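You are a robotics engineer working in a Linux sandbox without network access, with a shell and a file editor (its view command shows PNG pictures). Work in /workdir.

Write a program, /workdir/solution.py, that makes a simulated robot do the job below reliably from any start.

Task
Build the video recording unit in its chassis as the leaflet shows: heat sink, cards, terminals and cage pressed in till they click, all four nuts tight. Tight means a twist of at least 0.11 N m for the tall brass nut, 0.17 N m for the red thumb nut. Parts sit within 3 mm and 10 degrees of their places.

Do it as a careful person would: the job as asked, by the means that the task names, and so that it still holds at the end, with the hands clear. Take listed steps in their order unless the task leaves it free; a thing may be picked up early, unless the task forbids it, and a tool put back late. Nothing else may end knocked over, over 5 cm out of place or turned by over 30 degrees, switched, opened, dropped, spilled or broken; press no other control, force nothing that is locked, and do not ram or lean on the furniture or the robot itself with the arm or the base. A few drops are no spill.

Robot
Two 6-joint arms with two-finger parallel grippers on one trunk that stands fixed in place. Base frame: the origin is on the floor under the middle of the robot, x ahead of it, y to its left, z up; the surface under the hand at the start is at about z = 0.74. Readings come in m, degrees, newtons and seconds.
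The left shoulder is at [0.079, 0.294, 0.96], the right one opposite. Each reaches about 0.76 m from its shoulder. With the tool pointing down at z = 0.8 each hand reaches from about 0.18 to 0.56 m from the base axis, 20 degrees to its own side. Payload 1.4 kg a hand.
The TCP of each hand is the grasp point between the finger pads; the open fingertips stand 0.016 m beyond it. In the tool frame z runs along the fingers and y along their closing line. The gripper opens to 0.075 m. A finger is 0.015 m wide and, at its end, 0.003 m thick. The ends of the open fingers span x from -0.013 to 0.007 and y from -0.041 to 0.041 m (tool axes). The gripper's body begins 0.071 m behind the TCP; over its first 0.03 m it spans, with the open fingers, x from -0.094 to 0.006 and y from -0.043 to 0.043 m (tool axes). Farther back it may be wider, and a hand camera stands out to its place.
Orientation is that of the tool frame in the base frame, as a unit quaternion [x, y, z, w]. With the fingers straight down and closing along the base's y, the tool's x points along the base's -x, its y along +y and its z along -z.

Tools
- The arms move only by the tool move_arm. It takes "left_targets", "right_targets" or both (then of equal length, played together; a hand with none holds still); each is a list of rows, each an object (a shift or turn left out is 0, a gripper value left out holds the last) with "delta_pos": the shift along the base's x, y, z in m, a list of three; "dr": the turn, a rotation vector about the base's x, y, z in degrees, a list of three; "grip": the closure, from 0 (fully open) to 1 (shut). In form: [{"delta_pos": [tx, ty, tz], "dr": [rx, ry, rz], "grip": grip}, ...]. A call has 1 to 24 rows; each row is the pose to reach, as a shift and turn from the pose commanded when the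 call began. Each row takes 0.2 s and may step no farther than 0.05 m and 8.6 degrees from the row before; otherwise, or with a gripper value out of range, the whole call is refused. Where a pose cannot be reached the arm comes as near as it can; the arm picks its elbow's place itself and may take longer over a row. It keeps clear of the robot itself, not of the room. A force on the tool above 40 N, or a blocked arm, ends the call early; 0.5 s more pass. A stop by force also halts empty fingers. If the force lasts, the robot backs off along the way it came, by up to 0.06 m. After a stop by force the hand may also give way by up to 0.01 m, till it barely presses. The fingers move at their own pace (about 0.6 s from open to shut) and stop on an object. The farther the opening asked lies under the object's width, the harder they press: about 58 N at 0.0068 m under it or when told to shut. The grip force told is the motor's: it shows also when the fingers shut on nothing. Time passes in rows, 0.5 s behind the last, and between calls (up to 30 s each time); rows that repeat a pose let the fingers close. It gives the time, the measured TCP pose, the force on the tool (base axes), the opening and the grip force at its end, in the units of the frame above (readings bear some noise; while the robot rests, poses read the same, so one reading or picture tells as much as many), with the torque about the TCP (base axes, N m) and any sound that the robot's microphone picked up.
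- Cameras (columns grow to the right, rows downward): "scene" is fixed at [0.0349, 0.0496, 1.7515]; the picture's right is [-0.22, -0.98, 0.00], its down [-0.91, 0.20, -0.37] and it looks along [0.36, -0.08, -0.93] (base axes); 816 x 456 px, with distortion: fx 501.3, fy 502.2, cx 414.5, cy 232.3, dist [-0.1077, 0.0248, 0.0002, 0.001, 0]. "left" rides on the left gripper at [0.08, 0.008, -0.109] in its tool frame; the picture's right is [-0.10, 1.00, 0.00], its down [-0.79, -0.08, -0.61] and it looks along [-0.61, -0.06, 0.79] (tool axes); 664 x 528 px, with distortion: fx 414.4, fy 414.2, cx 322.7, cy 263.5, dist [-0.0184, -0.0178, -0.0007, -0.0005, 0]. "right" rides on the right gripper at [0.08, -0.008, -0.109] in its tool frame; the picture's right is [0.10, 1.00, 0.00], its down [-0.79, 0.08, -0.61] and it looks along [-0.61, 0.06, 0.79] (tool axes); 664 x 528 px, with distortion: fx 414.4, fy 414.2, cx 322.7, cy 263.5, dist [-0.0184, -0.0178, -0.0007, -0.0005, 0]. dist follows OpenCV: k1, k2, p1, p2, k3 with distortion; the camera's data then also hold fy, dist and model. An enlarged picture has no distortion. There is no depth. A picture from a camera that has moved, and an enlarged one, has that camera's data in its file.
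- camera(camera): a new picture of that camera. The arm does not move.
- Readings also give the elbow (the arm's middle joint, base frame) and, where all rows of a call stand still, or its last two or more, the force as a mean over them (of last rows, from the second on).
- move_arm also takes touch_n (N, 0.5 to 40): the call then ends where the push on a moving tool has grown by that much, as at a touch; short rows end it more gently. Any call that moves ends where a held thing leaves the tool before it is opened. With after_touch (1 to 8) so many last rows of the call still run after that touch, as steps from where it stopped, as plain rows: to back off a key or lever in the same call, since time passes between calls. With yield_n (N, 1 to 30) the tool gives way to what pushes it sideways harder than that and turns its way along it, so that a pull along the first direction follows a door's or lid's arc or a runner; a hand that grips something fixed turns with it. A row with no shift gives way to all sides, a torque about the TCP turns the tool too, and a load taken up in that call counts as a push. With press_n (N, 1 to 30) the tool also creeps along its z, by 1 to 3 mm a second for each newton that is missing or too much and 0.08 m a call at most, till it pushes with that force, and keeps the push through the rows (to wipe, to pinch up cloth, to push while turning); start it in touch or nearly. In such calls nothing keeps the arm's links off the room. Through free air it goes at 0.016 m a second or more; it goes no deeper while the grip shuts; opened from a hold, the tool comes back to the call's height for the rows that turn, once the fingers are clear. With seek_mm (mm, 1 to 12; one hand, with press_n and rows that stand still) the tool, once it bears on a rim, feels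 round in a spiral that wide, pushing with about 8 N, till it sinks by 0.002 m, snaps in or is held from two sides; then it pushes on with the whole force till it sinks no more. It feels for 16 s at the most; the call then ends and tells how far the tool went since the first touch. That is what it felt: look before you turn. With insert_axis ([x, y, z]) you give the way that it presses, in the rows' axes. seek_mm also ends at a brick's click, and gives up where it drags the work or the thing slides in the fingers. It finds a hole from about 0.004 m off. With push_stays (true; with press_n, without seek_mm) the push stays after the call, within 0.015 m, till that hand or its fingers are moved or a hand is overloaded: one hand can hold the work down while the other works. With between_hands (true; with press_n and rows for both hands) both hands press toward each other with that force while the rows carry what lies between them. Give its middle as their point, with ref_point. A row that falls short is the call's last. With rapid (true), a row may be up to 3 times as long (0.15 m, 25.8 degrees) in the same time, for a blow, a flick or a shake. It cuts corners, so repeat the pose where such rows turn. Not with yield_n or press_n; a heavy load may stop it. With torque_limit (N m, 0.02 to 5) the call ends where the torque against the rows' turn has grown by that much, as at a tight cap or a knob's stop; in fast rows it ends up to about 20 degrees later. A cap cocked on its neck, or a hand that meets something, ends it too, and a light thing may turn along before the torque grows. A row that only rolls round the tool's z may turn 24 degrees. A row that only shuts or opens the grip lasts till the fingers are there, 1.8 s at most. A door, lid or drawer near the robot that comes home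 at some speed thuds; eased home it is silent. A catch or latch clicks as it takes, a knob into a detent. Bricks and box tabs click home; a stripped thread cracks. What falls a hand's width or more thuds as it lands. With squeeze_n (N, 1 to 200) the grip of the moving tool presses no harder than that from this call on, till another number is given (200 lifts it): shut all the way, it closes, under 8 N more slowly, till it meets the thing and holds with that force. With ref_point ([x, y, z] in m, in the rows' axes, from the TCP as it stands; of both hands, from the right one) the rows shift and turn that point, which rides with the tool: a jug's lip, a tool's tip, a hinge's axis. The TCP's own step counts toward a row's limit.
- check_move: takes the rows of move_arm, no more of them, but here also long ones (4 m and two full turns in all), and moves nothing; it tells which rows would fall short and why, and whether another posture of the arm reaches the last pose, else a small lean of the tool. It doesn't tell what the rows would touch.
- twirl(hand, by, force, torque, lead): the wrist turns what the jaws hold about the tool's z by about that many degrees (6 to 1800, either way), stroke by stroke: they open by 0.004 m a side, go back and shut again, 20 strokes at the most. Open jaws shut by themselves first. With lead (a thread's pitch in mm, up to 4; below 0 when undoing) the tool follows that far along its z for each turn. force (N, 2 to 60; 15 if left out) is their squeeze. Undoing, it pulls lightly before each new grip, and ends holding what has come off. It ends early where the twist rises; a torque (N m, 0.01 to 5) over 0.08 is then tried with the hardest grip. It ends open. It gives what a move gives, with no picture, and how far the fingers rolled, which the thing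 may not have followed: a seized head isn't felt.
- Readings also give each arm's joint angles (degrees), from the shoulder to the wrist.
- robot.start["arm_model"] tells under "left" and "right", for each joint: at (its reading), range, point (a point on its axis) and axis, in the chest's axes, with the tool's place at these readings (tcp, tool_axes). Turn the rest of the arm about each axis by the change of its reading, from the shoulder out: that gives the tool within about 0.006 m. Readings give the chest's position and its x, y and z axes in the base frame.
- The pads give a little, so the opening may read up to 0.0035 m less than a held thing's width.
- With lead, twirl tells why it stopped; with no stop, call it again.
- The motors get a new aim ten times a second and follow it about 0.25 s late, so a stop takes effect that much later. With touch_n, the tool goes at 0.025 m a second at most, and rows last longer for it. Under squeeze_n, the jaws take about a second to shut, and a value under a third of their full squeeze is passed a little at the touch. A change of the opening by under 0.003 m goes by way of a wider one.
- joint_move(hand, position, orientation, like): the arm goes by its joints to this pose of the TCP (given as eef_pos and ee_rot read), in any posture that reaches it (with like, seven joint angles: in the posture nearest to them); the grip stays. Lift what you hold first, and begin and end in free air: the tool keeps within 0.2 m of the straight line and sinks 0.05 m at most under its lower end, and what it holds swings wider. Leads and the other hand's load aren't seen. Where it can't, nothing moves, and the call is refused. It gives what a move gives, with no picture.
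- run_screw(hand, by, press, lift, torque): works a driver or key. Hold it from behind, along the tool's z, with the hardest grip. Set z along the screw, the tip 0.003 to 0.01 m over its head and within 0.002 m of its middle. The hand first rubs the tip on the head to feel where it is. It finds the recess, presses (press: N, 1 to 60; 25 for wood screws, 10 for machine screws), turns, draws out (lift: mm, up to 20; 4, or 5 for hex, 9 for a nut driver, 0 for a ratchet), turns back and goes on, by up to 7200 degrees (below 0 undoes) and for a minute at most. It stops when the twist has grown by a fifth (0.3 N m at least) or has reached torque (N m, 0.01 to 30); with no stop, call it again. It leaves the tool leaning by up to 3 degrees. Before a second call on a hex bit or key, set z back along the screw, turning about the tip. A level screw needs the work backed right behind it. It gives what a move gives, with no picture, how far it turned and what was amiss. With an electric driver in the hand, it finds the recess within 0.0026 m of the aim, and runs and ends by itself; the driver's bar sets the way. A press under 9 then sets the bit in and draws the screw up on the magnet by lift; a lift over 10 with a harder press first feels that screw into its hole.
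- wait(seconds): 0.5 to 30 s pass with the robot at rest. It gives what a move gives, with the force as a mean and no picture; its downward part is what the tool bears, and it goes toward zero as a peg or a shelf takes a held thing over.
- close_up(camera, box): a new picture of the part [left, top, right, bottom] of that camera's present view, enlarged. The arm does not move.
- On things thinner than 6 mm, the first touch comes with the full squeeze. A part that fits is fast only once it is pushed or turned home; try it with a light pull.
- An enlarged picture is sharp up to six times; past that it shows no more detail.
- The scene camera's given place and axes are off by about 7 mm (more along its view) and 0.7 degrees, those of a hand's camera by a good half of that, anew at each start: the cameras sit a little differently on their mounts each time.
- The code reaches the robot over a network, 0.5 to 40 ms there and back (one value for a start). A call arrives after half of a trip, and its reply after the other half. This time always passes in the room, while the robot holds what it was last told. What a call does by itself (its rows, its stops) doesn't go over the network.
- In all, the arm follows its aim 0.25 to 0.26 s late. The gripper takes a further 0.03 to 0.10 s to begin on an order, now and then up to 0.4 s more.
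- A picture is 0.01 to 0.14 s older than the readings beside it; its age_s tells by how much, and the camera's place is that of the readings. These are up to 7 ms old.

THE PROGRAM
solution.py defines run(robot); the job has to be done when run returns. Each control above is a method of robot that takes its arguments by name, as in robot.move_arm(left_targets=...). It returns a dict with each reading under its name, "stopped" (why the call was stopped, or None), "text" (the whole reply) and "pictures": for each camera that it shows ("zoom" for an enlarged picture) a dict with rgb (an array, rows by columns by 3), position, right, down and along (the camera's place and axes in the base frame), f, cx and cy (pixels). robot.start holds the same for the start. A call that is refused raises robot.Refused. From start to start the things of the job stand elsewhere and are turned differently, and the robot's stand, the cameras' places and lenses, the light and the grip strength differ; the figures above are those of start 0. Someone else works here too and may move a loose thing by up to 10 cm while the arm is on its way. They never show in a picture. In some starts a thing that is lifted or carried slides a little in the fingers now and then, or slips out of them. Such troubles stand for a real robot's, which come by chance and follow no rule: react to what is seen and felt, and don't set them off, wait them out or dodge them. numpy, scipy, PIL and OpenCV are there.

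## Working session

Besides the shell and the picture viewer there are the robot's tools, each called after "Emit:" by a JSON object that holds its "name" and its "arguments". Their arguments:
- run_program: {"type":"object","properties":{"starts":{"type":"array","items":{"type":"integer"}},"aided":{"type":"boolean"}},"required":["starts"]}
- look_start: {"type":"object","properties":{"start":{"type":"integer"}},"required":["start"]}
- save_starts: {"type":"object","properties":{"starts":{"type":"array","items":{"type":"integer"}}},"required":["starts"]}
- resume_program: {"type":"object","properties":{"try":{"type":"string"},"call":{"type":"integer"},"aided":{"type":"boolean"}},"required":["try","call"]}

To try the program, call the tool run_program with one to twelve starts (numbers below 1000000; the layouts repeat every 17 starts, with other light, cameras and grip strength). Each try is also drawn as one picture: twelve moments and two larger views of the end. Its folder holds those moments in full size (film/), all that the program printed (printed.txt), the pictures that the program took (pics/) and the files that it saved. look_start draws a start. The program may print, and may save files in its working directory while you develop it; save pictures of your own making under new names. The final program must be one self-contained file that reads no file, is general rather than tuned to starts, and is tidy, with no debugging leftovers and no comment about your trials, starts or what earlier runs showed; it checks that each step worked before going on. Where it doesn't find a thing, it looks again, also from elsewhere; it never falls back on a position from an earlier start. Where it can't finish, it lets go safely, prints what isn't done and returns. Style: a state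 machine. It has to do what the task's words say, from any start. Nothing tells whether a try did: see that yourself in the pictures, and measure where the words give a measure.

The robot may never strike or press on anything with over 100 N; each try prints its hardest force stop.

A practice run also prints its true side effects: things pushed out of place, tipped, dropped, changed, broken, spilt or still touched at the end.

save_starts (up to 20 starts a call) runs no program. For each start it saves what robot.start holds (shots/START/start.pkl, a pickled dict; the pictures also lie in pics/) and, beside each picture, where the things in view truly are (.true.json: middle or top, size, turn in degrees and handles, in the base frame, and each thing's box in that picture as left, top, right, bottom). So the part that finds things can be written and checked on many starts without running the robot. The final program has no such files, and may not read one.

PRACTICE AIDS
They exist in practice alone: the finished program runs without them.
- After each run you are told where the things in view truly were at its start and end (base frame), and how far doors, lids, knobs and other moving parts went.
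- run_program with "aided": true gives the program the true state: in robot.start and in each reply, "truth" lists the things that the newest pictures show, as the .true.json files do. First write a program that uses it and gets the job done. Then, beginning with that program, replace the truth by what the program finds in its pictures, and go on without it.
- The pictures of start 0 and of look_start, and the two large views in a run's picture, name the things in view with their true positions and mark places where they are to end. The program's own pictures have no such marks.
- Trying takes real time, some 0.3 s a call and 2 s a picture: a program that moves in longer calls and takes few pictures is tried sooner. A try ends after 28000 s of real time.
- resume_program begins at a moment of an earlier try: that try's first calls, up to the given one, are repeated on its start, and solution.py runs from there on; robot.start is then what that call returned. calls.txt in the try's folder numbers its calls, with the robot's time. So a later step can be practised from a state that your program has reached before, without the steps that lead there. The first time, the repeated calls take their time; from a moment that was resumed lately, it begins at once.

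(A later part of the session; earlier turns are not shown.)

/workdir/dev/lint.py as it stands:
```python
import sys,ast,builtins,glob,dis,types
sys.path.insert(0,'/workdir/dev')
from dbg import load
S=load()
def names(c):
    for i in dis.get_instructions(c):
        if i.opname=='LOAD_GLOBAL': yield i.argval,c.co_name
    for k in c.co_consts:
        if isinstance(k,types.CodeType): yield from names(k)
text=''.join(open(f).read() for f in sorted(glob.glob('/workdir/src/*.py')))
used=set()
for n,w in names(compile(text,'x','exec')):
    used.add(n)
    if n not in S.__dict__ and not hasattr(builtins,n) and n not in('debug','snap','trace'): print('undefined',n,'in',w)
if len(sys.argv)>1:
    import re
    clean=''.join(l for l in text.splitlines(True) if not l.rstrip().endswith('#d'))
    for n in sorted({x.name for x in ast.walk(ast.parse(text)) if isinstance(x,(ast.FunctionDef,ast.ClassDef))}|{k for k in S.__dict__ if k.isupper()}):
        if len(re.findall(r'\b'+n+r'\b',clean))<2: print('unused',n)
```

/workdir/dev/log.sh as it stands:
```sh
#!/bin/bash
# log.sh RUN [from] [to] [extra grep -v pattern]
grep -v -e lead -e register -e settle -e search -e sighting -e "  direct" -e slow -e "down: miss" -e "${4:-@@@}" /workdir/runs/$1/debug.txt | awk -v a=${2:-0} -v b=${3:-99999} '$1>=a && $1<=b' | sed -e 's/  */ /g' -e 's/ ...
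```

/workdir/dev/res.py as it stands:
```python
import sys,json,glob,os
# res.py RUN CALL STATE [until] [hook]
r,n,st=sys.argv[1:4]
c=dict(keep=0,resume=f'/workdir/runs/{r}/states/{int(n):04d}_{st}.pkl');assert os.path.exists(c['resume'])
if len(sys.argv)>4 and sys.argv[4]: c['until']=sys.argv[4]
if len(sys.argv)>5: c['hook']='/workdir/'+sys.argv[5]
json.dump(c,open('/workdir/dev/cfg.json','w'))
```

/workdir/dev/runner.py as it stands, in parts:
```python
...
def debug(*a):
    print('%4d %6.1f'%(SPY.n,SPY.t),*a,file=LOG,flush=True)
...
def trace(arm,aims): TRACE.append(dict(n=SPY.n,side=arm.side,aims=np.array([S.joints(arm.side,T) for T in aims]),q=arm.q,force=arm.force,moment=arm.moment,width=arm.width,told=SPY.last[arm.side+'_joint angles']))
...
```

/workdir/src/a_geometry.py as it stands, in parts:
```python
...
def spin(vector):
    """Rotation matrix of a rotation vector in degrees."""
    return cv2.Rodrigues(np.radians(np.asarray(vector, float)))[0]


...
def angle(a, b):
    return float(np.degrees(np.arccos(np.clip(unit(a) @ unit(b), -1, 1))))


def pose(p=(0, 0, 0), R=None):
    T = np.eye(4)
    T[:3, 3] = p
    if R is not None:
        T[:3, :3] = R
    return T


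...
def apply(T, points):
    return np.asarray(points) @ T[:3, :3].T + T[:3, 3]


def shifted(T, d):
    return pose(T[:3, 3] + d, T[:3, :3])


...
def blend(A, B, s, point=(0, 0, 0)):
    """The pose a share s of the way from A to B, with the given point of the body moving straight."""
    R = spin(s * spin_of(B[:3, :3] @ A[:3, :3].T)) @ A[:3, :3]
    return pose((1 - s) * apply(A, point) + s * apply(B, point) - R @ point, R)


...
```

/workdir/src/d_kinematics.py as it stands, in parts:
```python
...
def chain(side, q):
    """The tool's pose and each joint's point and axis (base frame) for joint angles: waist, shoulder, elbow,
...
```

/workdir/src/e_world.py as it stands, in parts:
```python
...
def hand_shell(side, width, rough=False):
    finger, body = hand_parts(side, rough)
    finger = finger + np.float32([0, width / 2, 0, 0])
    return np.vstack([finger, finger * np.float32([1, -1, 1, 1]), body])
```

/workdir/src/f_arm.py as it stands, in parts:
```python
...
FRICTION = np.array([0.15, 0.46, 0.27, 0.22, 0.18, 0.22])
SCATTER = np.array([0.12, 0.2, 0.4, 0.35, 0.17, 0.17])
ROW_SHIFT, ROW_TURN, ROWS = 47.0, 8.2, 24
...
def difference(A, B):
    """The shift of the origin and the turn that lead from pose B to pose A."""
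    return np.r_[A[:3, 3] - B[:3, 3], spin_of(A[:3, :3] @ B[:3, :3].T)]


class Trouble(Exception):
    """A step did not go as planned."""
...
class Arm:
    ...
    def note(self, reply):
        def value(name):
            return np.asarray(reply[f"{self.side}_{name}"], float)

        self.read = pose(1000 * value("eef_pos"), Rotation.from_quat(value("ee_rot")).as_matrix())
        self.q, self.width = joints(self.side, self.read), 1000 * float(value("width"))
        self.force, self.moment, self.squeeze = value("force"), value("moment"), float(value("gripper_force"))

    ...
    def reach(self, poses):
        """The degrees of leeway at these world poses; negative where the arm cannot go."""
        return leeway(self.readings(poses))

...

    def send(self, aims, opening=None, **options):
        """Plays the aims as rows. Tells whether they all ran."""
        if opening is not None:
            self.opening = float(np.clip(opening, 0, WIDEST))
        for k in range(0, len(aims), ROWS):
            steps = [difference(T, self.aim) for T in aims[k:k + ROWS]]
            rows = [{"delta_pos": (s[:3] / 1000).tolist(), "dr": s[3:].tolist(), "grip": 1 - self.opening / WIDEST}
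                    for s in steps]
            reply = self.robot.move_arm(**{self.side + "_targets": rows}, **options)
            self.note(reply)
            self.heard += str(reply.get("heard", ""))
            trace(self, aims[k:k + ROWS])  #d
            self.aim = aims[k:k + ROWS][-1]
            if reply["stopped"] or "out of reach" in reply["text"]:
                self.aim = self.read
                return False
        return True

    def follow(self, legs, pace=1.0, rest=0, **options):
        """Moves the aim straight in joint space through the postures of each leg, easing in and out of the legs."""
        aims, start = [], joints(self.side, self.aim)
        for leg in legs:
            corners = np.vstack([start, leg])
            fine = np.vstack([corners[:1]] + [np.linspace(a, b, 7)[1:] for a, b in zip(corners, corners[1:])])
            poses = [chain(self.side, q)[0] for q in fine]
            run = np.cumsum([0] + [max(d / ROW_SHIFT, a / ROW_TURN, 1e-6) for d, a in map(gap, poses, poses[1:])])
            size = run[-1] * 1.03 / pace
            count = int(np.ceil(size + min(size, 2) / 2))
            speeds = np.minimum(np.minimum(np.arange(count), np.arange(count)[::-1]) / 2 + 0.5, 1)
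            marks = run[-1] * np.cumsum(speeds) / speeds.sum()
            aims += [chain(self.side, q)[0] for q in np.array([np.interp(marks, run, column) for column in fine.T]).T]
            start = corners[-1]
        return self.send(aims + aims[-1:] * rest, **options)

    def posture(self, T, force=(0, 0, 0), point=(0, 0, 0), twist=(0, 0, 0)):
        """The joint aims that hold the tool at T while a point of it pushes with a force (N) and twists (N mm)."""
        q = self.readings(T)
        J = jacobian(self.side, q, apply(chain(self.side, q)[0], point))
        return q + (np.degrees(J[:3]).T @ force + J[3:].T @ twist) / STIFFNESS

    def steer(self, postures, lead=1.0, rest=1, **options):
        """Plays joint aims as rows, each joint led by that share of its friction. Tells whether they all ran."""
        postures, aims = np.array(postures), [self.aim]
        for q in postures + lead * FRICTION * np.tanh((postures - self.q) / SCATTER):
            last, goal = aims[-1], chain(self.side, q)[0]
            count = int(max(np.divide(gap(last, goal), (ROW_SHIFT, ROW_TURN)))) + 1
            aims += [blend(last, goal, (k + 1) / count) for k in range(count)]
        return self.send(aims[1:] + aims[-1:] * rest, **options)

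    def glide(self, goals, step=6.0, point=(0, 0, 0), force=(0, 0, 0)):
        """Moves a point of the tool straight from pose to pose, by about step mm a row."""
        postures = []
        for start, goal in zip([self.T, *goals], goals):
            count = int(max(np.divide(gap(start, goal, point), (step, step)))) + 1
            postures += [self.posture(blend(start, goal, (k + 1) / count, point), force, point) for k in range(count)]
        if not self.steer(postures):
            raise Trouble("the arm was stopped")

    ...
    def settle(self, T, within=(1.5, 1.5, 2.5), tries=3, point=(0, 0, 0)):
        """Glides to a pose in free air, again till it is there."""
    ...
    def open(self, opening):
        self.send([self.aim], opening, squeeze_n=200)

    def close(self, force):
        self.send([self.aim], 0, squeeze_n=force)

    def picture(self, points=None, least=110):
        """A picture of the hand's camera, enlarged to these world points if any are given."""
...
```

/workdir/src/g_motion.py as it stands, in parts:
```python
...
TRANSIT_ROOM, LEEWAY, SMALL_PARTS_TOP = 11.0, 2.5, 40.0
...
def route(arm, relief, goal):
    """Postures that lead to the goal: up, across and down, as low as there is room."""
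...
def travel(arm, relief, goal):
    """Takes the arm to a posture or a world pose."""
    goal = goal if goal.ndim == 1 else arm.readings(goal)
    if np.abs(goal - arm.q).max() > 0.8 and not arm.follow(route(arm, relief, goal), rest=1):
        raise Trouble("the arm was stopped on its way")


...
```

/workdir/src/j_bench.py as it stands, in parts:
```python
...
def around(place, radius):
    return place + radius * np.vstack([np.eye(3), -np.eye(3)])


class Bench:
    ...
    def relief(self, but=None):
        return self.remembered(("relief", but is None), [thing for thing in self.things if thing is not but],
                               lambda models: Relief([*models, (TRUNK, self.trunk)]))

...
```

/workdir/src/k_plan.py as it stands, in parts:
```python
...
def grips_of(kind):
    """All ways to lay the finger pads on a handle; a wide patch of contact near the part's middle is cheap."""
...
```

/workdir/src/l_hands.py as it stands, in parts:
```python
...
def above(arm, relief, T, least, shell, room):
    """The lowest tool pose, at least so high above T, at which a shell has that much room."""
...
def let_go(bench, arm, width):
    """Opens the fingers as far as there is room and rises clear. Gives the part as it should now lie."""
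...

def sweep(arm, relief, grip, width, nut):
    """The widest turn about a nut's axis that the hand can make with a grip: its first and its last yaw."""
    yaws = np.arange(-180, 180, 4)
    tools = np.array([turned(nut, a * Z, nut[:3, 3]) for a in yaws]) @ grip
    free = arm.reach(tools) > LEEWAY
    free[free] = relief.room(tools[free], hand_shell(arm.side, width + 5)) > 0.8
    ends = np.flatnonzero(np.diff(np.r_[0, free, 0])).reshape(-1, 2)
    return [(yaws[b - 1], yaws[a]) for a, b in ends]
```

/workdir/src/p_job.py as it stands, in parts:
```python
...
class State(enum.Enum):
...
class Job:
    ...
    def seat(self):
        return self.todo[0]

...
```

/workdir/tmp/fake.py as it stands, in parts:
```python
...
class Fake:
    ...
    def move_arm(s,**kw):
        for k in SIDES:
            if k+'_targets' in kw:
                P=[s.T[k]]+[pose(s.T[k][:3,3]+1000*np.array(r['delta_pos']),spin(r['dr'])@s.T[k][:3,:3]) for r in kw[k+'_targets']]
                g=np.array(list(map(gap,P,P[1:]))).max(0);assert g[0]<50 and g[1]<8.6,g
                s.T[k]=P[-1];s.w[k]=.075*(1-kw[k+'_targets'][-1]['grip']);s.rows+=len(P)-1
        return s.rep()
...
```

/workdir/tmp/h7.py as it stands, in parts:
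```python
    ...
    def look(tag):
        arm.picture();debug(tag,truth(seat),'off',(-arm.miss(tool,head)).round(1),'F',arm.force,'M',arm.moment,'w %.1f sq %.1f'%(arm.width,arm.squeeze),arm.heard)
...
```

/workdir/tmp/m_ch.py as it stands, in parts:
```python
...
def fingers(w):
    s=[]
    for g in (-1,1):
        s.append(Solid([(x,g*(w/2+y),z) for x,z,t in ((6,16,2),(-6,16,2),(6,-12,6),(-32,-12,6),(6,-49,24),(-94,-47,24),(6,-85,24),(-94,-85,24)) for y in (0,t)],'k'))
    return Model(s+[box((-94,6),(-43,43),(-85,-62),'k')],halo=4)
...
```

```bash
cd /workdir && python - <<'E'
p='src/f_arm.py';s=open(p).read()
a=s.index("    def send(self");b=s.index("    def follow(")
s=s[:a]+'''    def send(self, aims, openings=None, **options):
        """Plays the aims as rows, each with its opening of the fingers. Tells whether they all ran."""
        openings = np.clip(np.broadcast_to(self.opening if openings is None else openings, len(aims)), 0, WIDEST)
        self.opening = float(openings[-1])
        for k in range(0, len(aims), ROWS):
            steps = [difference(T, self.aim) for T in aims[k:k + ROWS]]
            rows = [{"delta_pos": (s[:3] / 1000).tolist(), "dr": s[3:].tolist(), "grip": float(1 - opening / WIDEST)}
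                    for s, opening in zip(steps, openings[k:])]
            reply = self.robot.move_arm(**{self.side + "_targets": rows}, **options)
            self.note(reply)
            self.heard += str(reply.get("heard", ""))
            trace(self, aims[k:k + ROWS])  #d
            self.aim = aims[k:k + ROWS][-1]
            if reply["stopped"] or "out of reach" in reply["text"]:
                self.aim = self.read
                return False
        return True

'''+s[b:]
a=s.index("    def steer(self");b=s.index("    def glide(")
s=s[:a]+'''    def rows(self, postures, lead=1.0):
        """The aims that lead through joint aims, each joint led by that share of its friction."""
        postures, aims = np.array(postures), [self.aim]
        earlier = np.vstack([np.tile(self.q, (4, 1)), postures])[:len(postures)]
        for q in postures + lead * FRICTION * np.tanh((postures - earlier) / SCATTER):
            last, goal = aims[-1], chain(self.side, q)[0]
            count = int(max(np.divide(gap(last, goal), (ROW_SHIFT, ROW_TURN)))) + 1
            aims += [blend(last, goal, (k + 1) / count) for k in range(count)]
        return aims[1:]

    def steer(self, postures, lead=1.0, rest=1):
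        """Plays joint aims and then rests for some rows. Tells whether they all ran."""
        aims = self.rows(postures, lead)
        return self.send(aims + aims[-1:] * rest)

'''+s[b:]
s=s.replace("def follow(self, legs, pace=1.0, rest=0, **options):","def follow(self, legs):").replace("size = run[-1] * 1.03 / pace","size = run[-1] * 1.03").replace("return self.send(aims + aims[-1:] * rest, **options)","return self.send(aims + aims[-1:])")
open(p,'w').write(s)
p='src/g_motion.py';s=open(p).read()
s=s.replace("arm.follow(route(arm, relief, goal), rest=1)","arm.follow(route(arm, relief, goal))")
open(p,'w').write(s)
p='src/l_hands.py';s=open(p).read()
s=s[:s.index("def sweep(")].rstrip()+"\n"
open(p,'w').write(s)
open('src/m_nuts.py','w').write('''
# ----------------------------------------------------------------------------------------------- turning the nuts

STROKE_STEP, LONGEST_STROKE, NUT_GAP = 3.75, 105.0, 3.0


class Stroke:
    """The tool poses of a clockwise turn about a nut's axis, and the arm that makes it."""

    def __init__(self, arm, tools, width, nut):
        self.arm, self.tools, self.width, self.nut = arm, tools, width, nut
        self.degrees = STROKE_STEP * (len(tools) - 1)

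    def postures(self, order, force=(0, 0, 0)):
        tools = self.tools[::order]
        steps = sorted({0, 1, *range(1, len(tools), 2), len(tools) - 1})
        return [self.arm.posture(tools[k], force, apply(inv(tools[k]), self.nut)) for k in steps]

    def regrip(self, squeeze):
        """Opens the fingers, turns back round the nut and shuts them."""
        arm = self.arm
        aims = [arm.aim] + arm.rows(self.postures(-1)[1:])
        if not arm.send(aims + aims[-1:] * 2, [self.width + 2 * NUT_GAP] * (len(aims) + 1) + [0], squeeze_n=squeeze):
            raise Trouble("the arm was stopped at the nut")

    def turn(self):
        """Turns the nut. Gives the twist (N m) that it then bears."""
        arm = self.arm
        if not arm.steer(self.postures(1, -1.5 * Z)[1:], 1, 1):
            raise Trouble("the arm was stopped at the nut")
        return arm.moment[2] + np.cross(arm.T[:3, 3] - self.nut, arm.force)[2] / 1000


def longest_run(free):
    """The indices of the longest unbroken run of true values round a circle."""
    ends = np.flatnonzero(np.diff(np.r_[0, free, free, 0])).reshape(-1, 2)
    return np.arange(*max(ends, key=np.ptp, default=(0, 0)))[:len(free)] % len(free)


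def best_stroke(arms, relief, kind, place, prices):
    """The longest and safest turn that one of the arms can make at a nut."""
    grips, most = grips_of(kind), int(LONGEST_STROKE / STROKE_STEP) + 1
    nuts = np.array([pose(place, spin(-a * Z)) for a in np.arange(0, 360, STROKE_STEP)])
    useful = (grips.poses[:, 2, 2] < -0.5) & (grips.poses[:, 1, 1] > 0) & (grips.group % 2 == 0)
    useful &= grips.cost < grips.least(grips.cost)[grips.group] + 0.35
    best, stroke = 0, None
    for (side, arm), number in itertools.product(arms.items(), np.flatnonzero(useful)):
        tools, width = nuts @ grips.poses[number], grips.width[number]
        spare = arm.reach(tools) - LEEWAY
        for rough in (True, False):
            free = spare > 0
            if free.sum() * STROKE_STEP > best:
                spare[free] = np.minimum(spare[free], 3 * (relief.room(tools[free], hand_shell(side, width + 2 * NUT_GAP, rough)) - 1))
        for least, bonus in ((0, 0), (2, 12), (5, 24), (10, 30)):
            run = longest_run(spare > least)
            run = run[max(len(run) - most, 0) // 2:][:most]
            worth = STROKE_STEP * (len(run) - 1) + bonus - 10 * (grips.cost[number] + prices[side])
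            if len(run) > 3 and worth > best and free.sum() * STROKE_STEP + 30 > best and not rough:
                best, stroke = worth, Stroke(arm, tools[run], width, np.array(place))
    return stroke
''')
s=open('src/m_nuts.py').read()
s=s.replace('''        for rough in (True, False):
            free = spare > 0
            if free.sum() * STROKE_STEP > best:
                spare[free] = np.minimum(spare[free], 3 * (relief.room(tools[free], hand_shell(side, width + 2 * NUT_GAP, rough)) - 1))
''','''        for rough in (True, False):
            if (spare > 0).sum() * STROKE_STEP + 30 < best:
                spare[:] = 0
            room = relief.room(tools[spare > 0], hand_shell(side, width + 2 * NUT_GAP, rough))
            spare[spare > 0] = np.minimum(spare[spare > 0], 3 * (room - 0.7))
''').replace(" and free.sum() * STROKE_STEP + 30 > best and not rough","")
open('src/m_nuts.py','w').write(s)
E
python dev/lint.py
cat > tmp/h8.py <<'E'
import time
def truth(place):
    T=[t for t in getattr(SPY,'last_truth',[]) if ('nut' in t['name'])]
    K=job.bench.trunk
    t=min(T,key=lambda t:np.linalg.norm(apply(K,1000*np.array(t['centre']))-place),default=None)
    return t and (t['centre'],t['yaw'],t['foot_top_z'])
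def tighten():
    arm=job.arm;b=job.bench;seat=job.seat.place;kind=job.seat.kind
    th=let_go(b,arm,job.move.width);t0=time.process_time()
    st=best_stroke(job.arms,b.relief(th),kind,seat+1.5*Z,dict(left=0,right=0));arm=st.arm;debug('stroke',arm.side,st.degrees,angle(st.tools[0][:3,2],-Z),time.process_time()-t0)
    job.use(arm);mid=st.tools[len(st.tools)//2];rel=b.relief()
    travel(arm,rel,above(arm,rel,mid,20,hand_shell(arm.side,WIDEST),4));b.look(arm,around(seat,40))
    arm.opening=st.width+6;arm.settle(shifted(mid,14*Z));arm.glide([mid,*st.tools[len(st.tools)//2::-1]])
    arm.close(10);tight=0;total=0
    for k in range(45):
        m=st.turn();off=difference(arm.T,st.tools[-1]);total+=st.degrees
        debug(k,total,'twist %.2f'%m,'off',off.round(1),'F',arm.force,'w %.1f sq %.1f'%(arm.width,arm.squeeze),arm.heard)
        if tight or m>0.13 or k%4==0: arm.picture();debug('   ',truth(seat))
        tight+=bool(tight or m>0.13)
        if 'crack' in arm.heard or tight>11: break
        st.regrip((10,10,10,7,15,15,20,20,30,30,45,58)[tight])
    arm.open(st.width+6)
    return State.DONE
S.Job.tighten=lambda self:tighten()
E
python dev/res.py 019_start6 106 tighten "" tmp/h8.py
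```

```text
(no output)
```

Emit:
{"name": "resume_program", "arguments": {"try": "019_start6", "call": 106, "aided": true}}

```text
start 6: the program ran to its end; ended at 261 s after 49 calls; force stops 0; side effects: none; picture: runs/021_start6/film.png
truly, at the start (base frame, m): main board middle [0.542, 0.217, 0.765], turned -90.0 degrees; coin cell middle [0.339, 0.065, 0.76], turned -90.0 degrees; cooling fan middle [0.268, 0.188, 0.77], turned -16.0 degrees; dust filter middle [0.315, 0.005, 0.778], turned -90.0 degrees; video disk middle [0.35, -0.17, 0.785], turned -90.0 degrees; video disk middle [0.35, -0.235, 0.785], turned -90.0 degrees; recorder lid middle [0.518, -0.238, 0.791], turned -90.0 degrees; tall brass nut middle [0.299, 0.073, 0.761], turned -145.0 degrees; tall brass nut middle [0.376, 0.042, 0.761], turned -106.0 degrees; heat sink middle [0.352, 0.289, 0.756], turned 83.0 degrees; memory card middle [0.435, 0.155, 0.764], turned -90.0 degrees; power card middle [0.245, -0.049, 0.748], turned 5.0 degrees; alarm terminal middle [0.463, 0.214, 0.759], turned 105.0 degrees; alarm terminal middle [0.235, 0.165, 0.745], turned -95.0 degrees; disk cage middle [0.35, -0.085, 0.77], turned -90.0 degrees; red thumb nut middle [0.322, -0.363, 0.754], turned 146.0 degrees
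truly, at the end (base frame, m): main board middle [0.52, 0.023, 0.767], turned -90.0 degrees; coin cell middle [0.339, 0.065, 0.76], turned -90.0 degrees; cooling fan middle [0.268, 0.188, 0.77], turned -16.0 degrees; dust filter middle [0.315, 0.005, 0.778], turned -90.0 degrees; video disk middle [0.35, -0.17, 0.785], turned -90.0 degrees; video disk middle [0.35, -0.235, 0.785], turned -90.0 degrees; recorder lid middle [0.518, -0.238, 0.791], turned -90.0 degrees; tall brass nut middle [0.54, -0.017, 0.775], turned 123.0 degrees; tall brass nut middle [0.376, 0.042, 0.761], turned -106.0 degrees; memory card middle [0.435, 0.155, 0.764], turned -90.0 degrees; power card middle [0.245, -0.049, 0.748], turned 5.0 degrees; alarm terminal middle [0.463, 0.214, 0.759], turned 105.0 degrees; alarm terminal middle [0.235, 0.165, 0.745], turned -95.0 degrees; disk cage middle [0.35, -0.085, 0.77], turned -90.0 degrees; red thumb nut middle [0.322, -0.363, 0.754], turned 146.0 degrees; red thumb nut middle [0.259, -0.208, 0.757], turned 179.0 degrees
calls 155 t 261.3 pics 15
```

```bash
cd /workdir; dev/log.sh 021_start6
```

```text
 110 160.7 stroke left 67.5 48.000000000000036 1.23298519
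 117 175.3 0 67.5 twist 0.04 off [0.2 0.6 -0.6 0.1 0.1 0.2] F [-3.4 0.1 1.8] w 15.4 sq 11.8 
 118 175.3 ([0.54, -0.017, 0.777], -157.0, [0.766, 0.788])
 120 182.4 1 135.0 twist 0.14 off [-0.4 0.2 -2.1 0.3 0.2 0.1] F [-9.9 2.3 3.1] w 15.2 sq 13.3 
 121 182.4 ([0.54, -0.017, 0.776], 134.0, [0.765, 0.787])
 123 190.1 2 202.5 twist 0.06 off [0.1 0.9 -1.9 0.6 0.1 -0.] F [-2.7 0.9 2.1] w 15.3 sq 10.6 
 124 190.1 ([0.54, -0.017, 0.776], 68.0, [0.765, 0.787])
 126 196.8 3 270.0 twist 0.04 off [0.1 1. -1.2 0.4 0.3 0.3] F [-2.3 -0.3 1.9] w 15.3 sq 10.6 
 127 196.8 ([0.54, -0.017, 0.776], 3.0, [0.765, 0.787])
 129 203.7 4 337.5 twist 0.11 off [0.2 1.1 -1.7 0.4 0.2 -0.] F [-6.7 2. 2.2] w 15.4 sq 7.8 
 130 203.7 ([0.54, -0.017, 0.776], -62.0, [0.765, 0.787])
 132 211.2 5 405.0 twist 0.06 off [0.2 1.1 -1.4 0.4 0.2 0.1] F [-3.2 -0.6 1.3] w 15.4 sq 13.8 
 133 211.2 ([0.54, -0.017, 0.776], -129.0, [0.765, 0.787])
 135 217.9 6 472.5 twist 0.06 off [0.8 1.3 -2.1 0.5 0. 0.1] F [-2.4 0.8 1.2] w 15.1 sq 13.6 
 136 217.9 ([0.54, -0.017, 0.776], 163.0, [0.765, 0.787])
 138 225.5 7 540.0 twist 0.04 off [0.1 1.3 -1.8 0.4 0.1 0.2] F [-2.7 0.2 1.3] w 14.8 sq 20.2 
 139 225.5 ([0.54, -0.017, 0.776], 96.0, [0.765, 0.787])
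 141 232.3 8 607.5 twist 0.12 off [0.5 1.5 -1.7 0.3 0.2 0.1] F [-6.5 2.6 1.3] w 15.1 sq 17.4 
 142 232.3 ([0.54, -0.017, 0.776], 32.0, [0.765, 0.787])
 144 239.2 9 675.0 twist 0.04 off [0.5 1.8 -2.4 0.5 0.1 0.5] F [-2.8 -0.3 1.3] w 15.1 sq 31.1 
 145 239.2 ([0.54, -0.017, 0.775], -34.0, [0.764, 0.786])
 147 245.9 10 742.5 twist 0.06 off [-0.5 -0.1 -1.8 0.1 0.4 0.2] F [-8.5 2.5 2.1] w 15.0 sq 31.1 
 148 245.9 ([0.54, -0.017, 0.775], -102.0, [0.764, 0.786])
 150 253.6 11 810.0 twist 0.12 off [-0.2 1.4 -3.3 0.4 0.2 0.4] F [-8.2 1.9 1.7] w 14.8 sq 43.6 
 151 253.6 ([0.54, -0.017, 0.775], -170.0, [0.764, 0.786])
 153 260.4 12 877.5 twist -0.01 off [0.2 1.5 -2. 0.4 0.2 0.2] F [-1. 0. 0.6] w 14.8 sq 51.6 
 154 260.4 ([0.54, -0.017, 0.775], 123.0, [0.764, 0.786])
 155 261.3 end done pics 15 cpu 5
```

```bash
cd /workdir; ls; wc -l src/*.py
```

```text
build.py
dev
pics
runs
shots
solution.py
src
start0
tmp
   264 src/a_geometry.py
   162 src/b_models.py
   259 src/c_vision.py
    52 src/d_kinematics.py
   122 src/e_world.py
   239 src/f_arm.py
    81 src/g_motion.py
    77 src/h_sight.py
   197 src/i_search.py
   216 src/j_bench.py
   281 src/k_plan.py
   132 src/l_hands.py
    61 src/m_nuts.py
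   265 src/p_job.py
  2408 total
```

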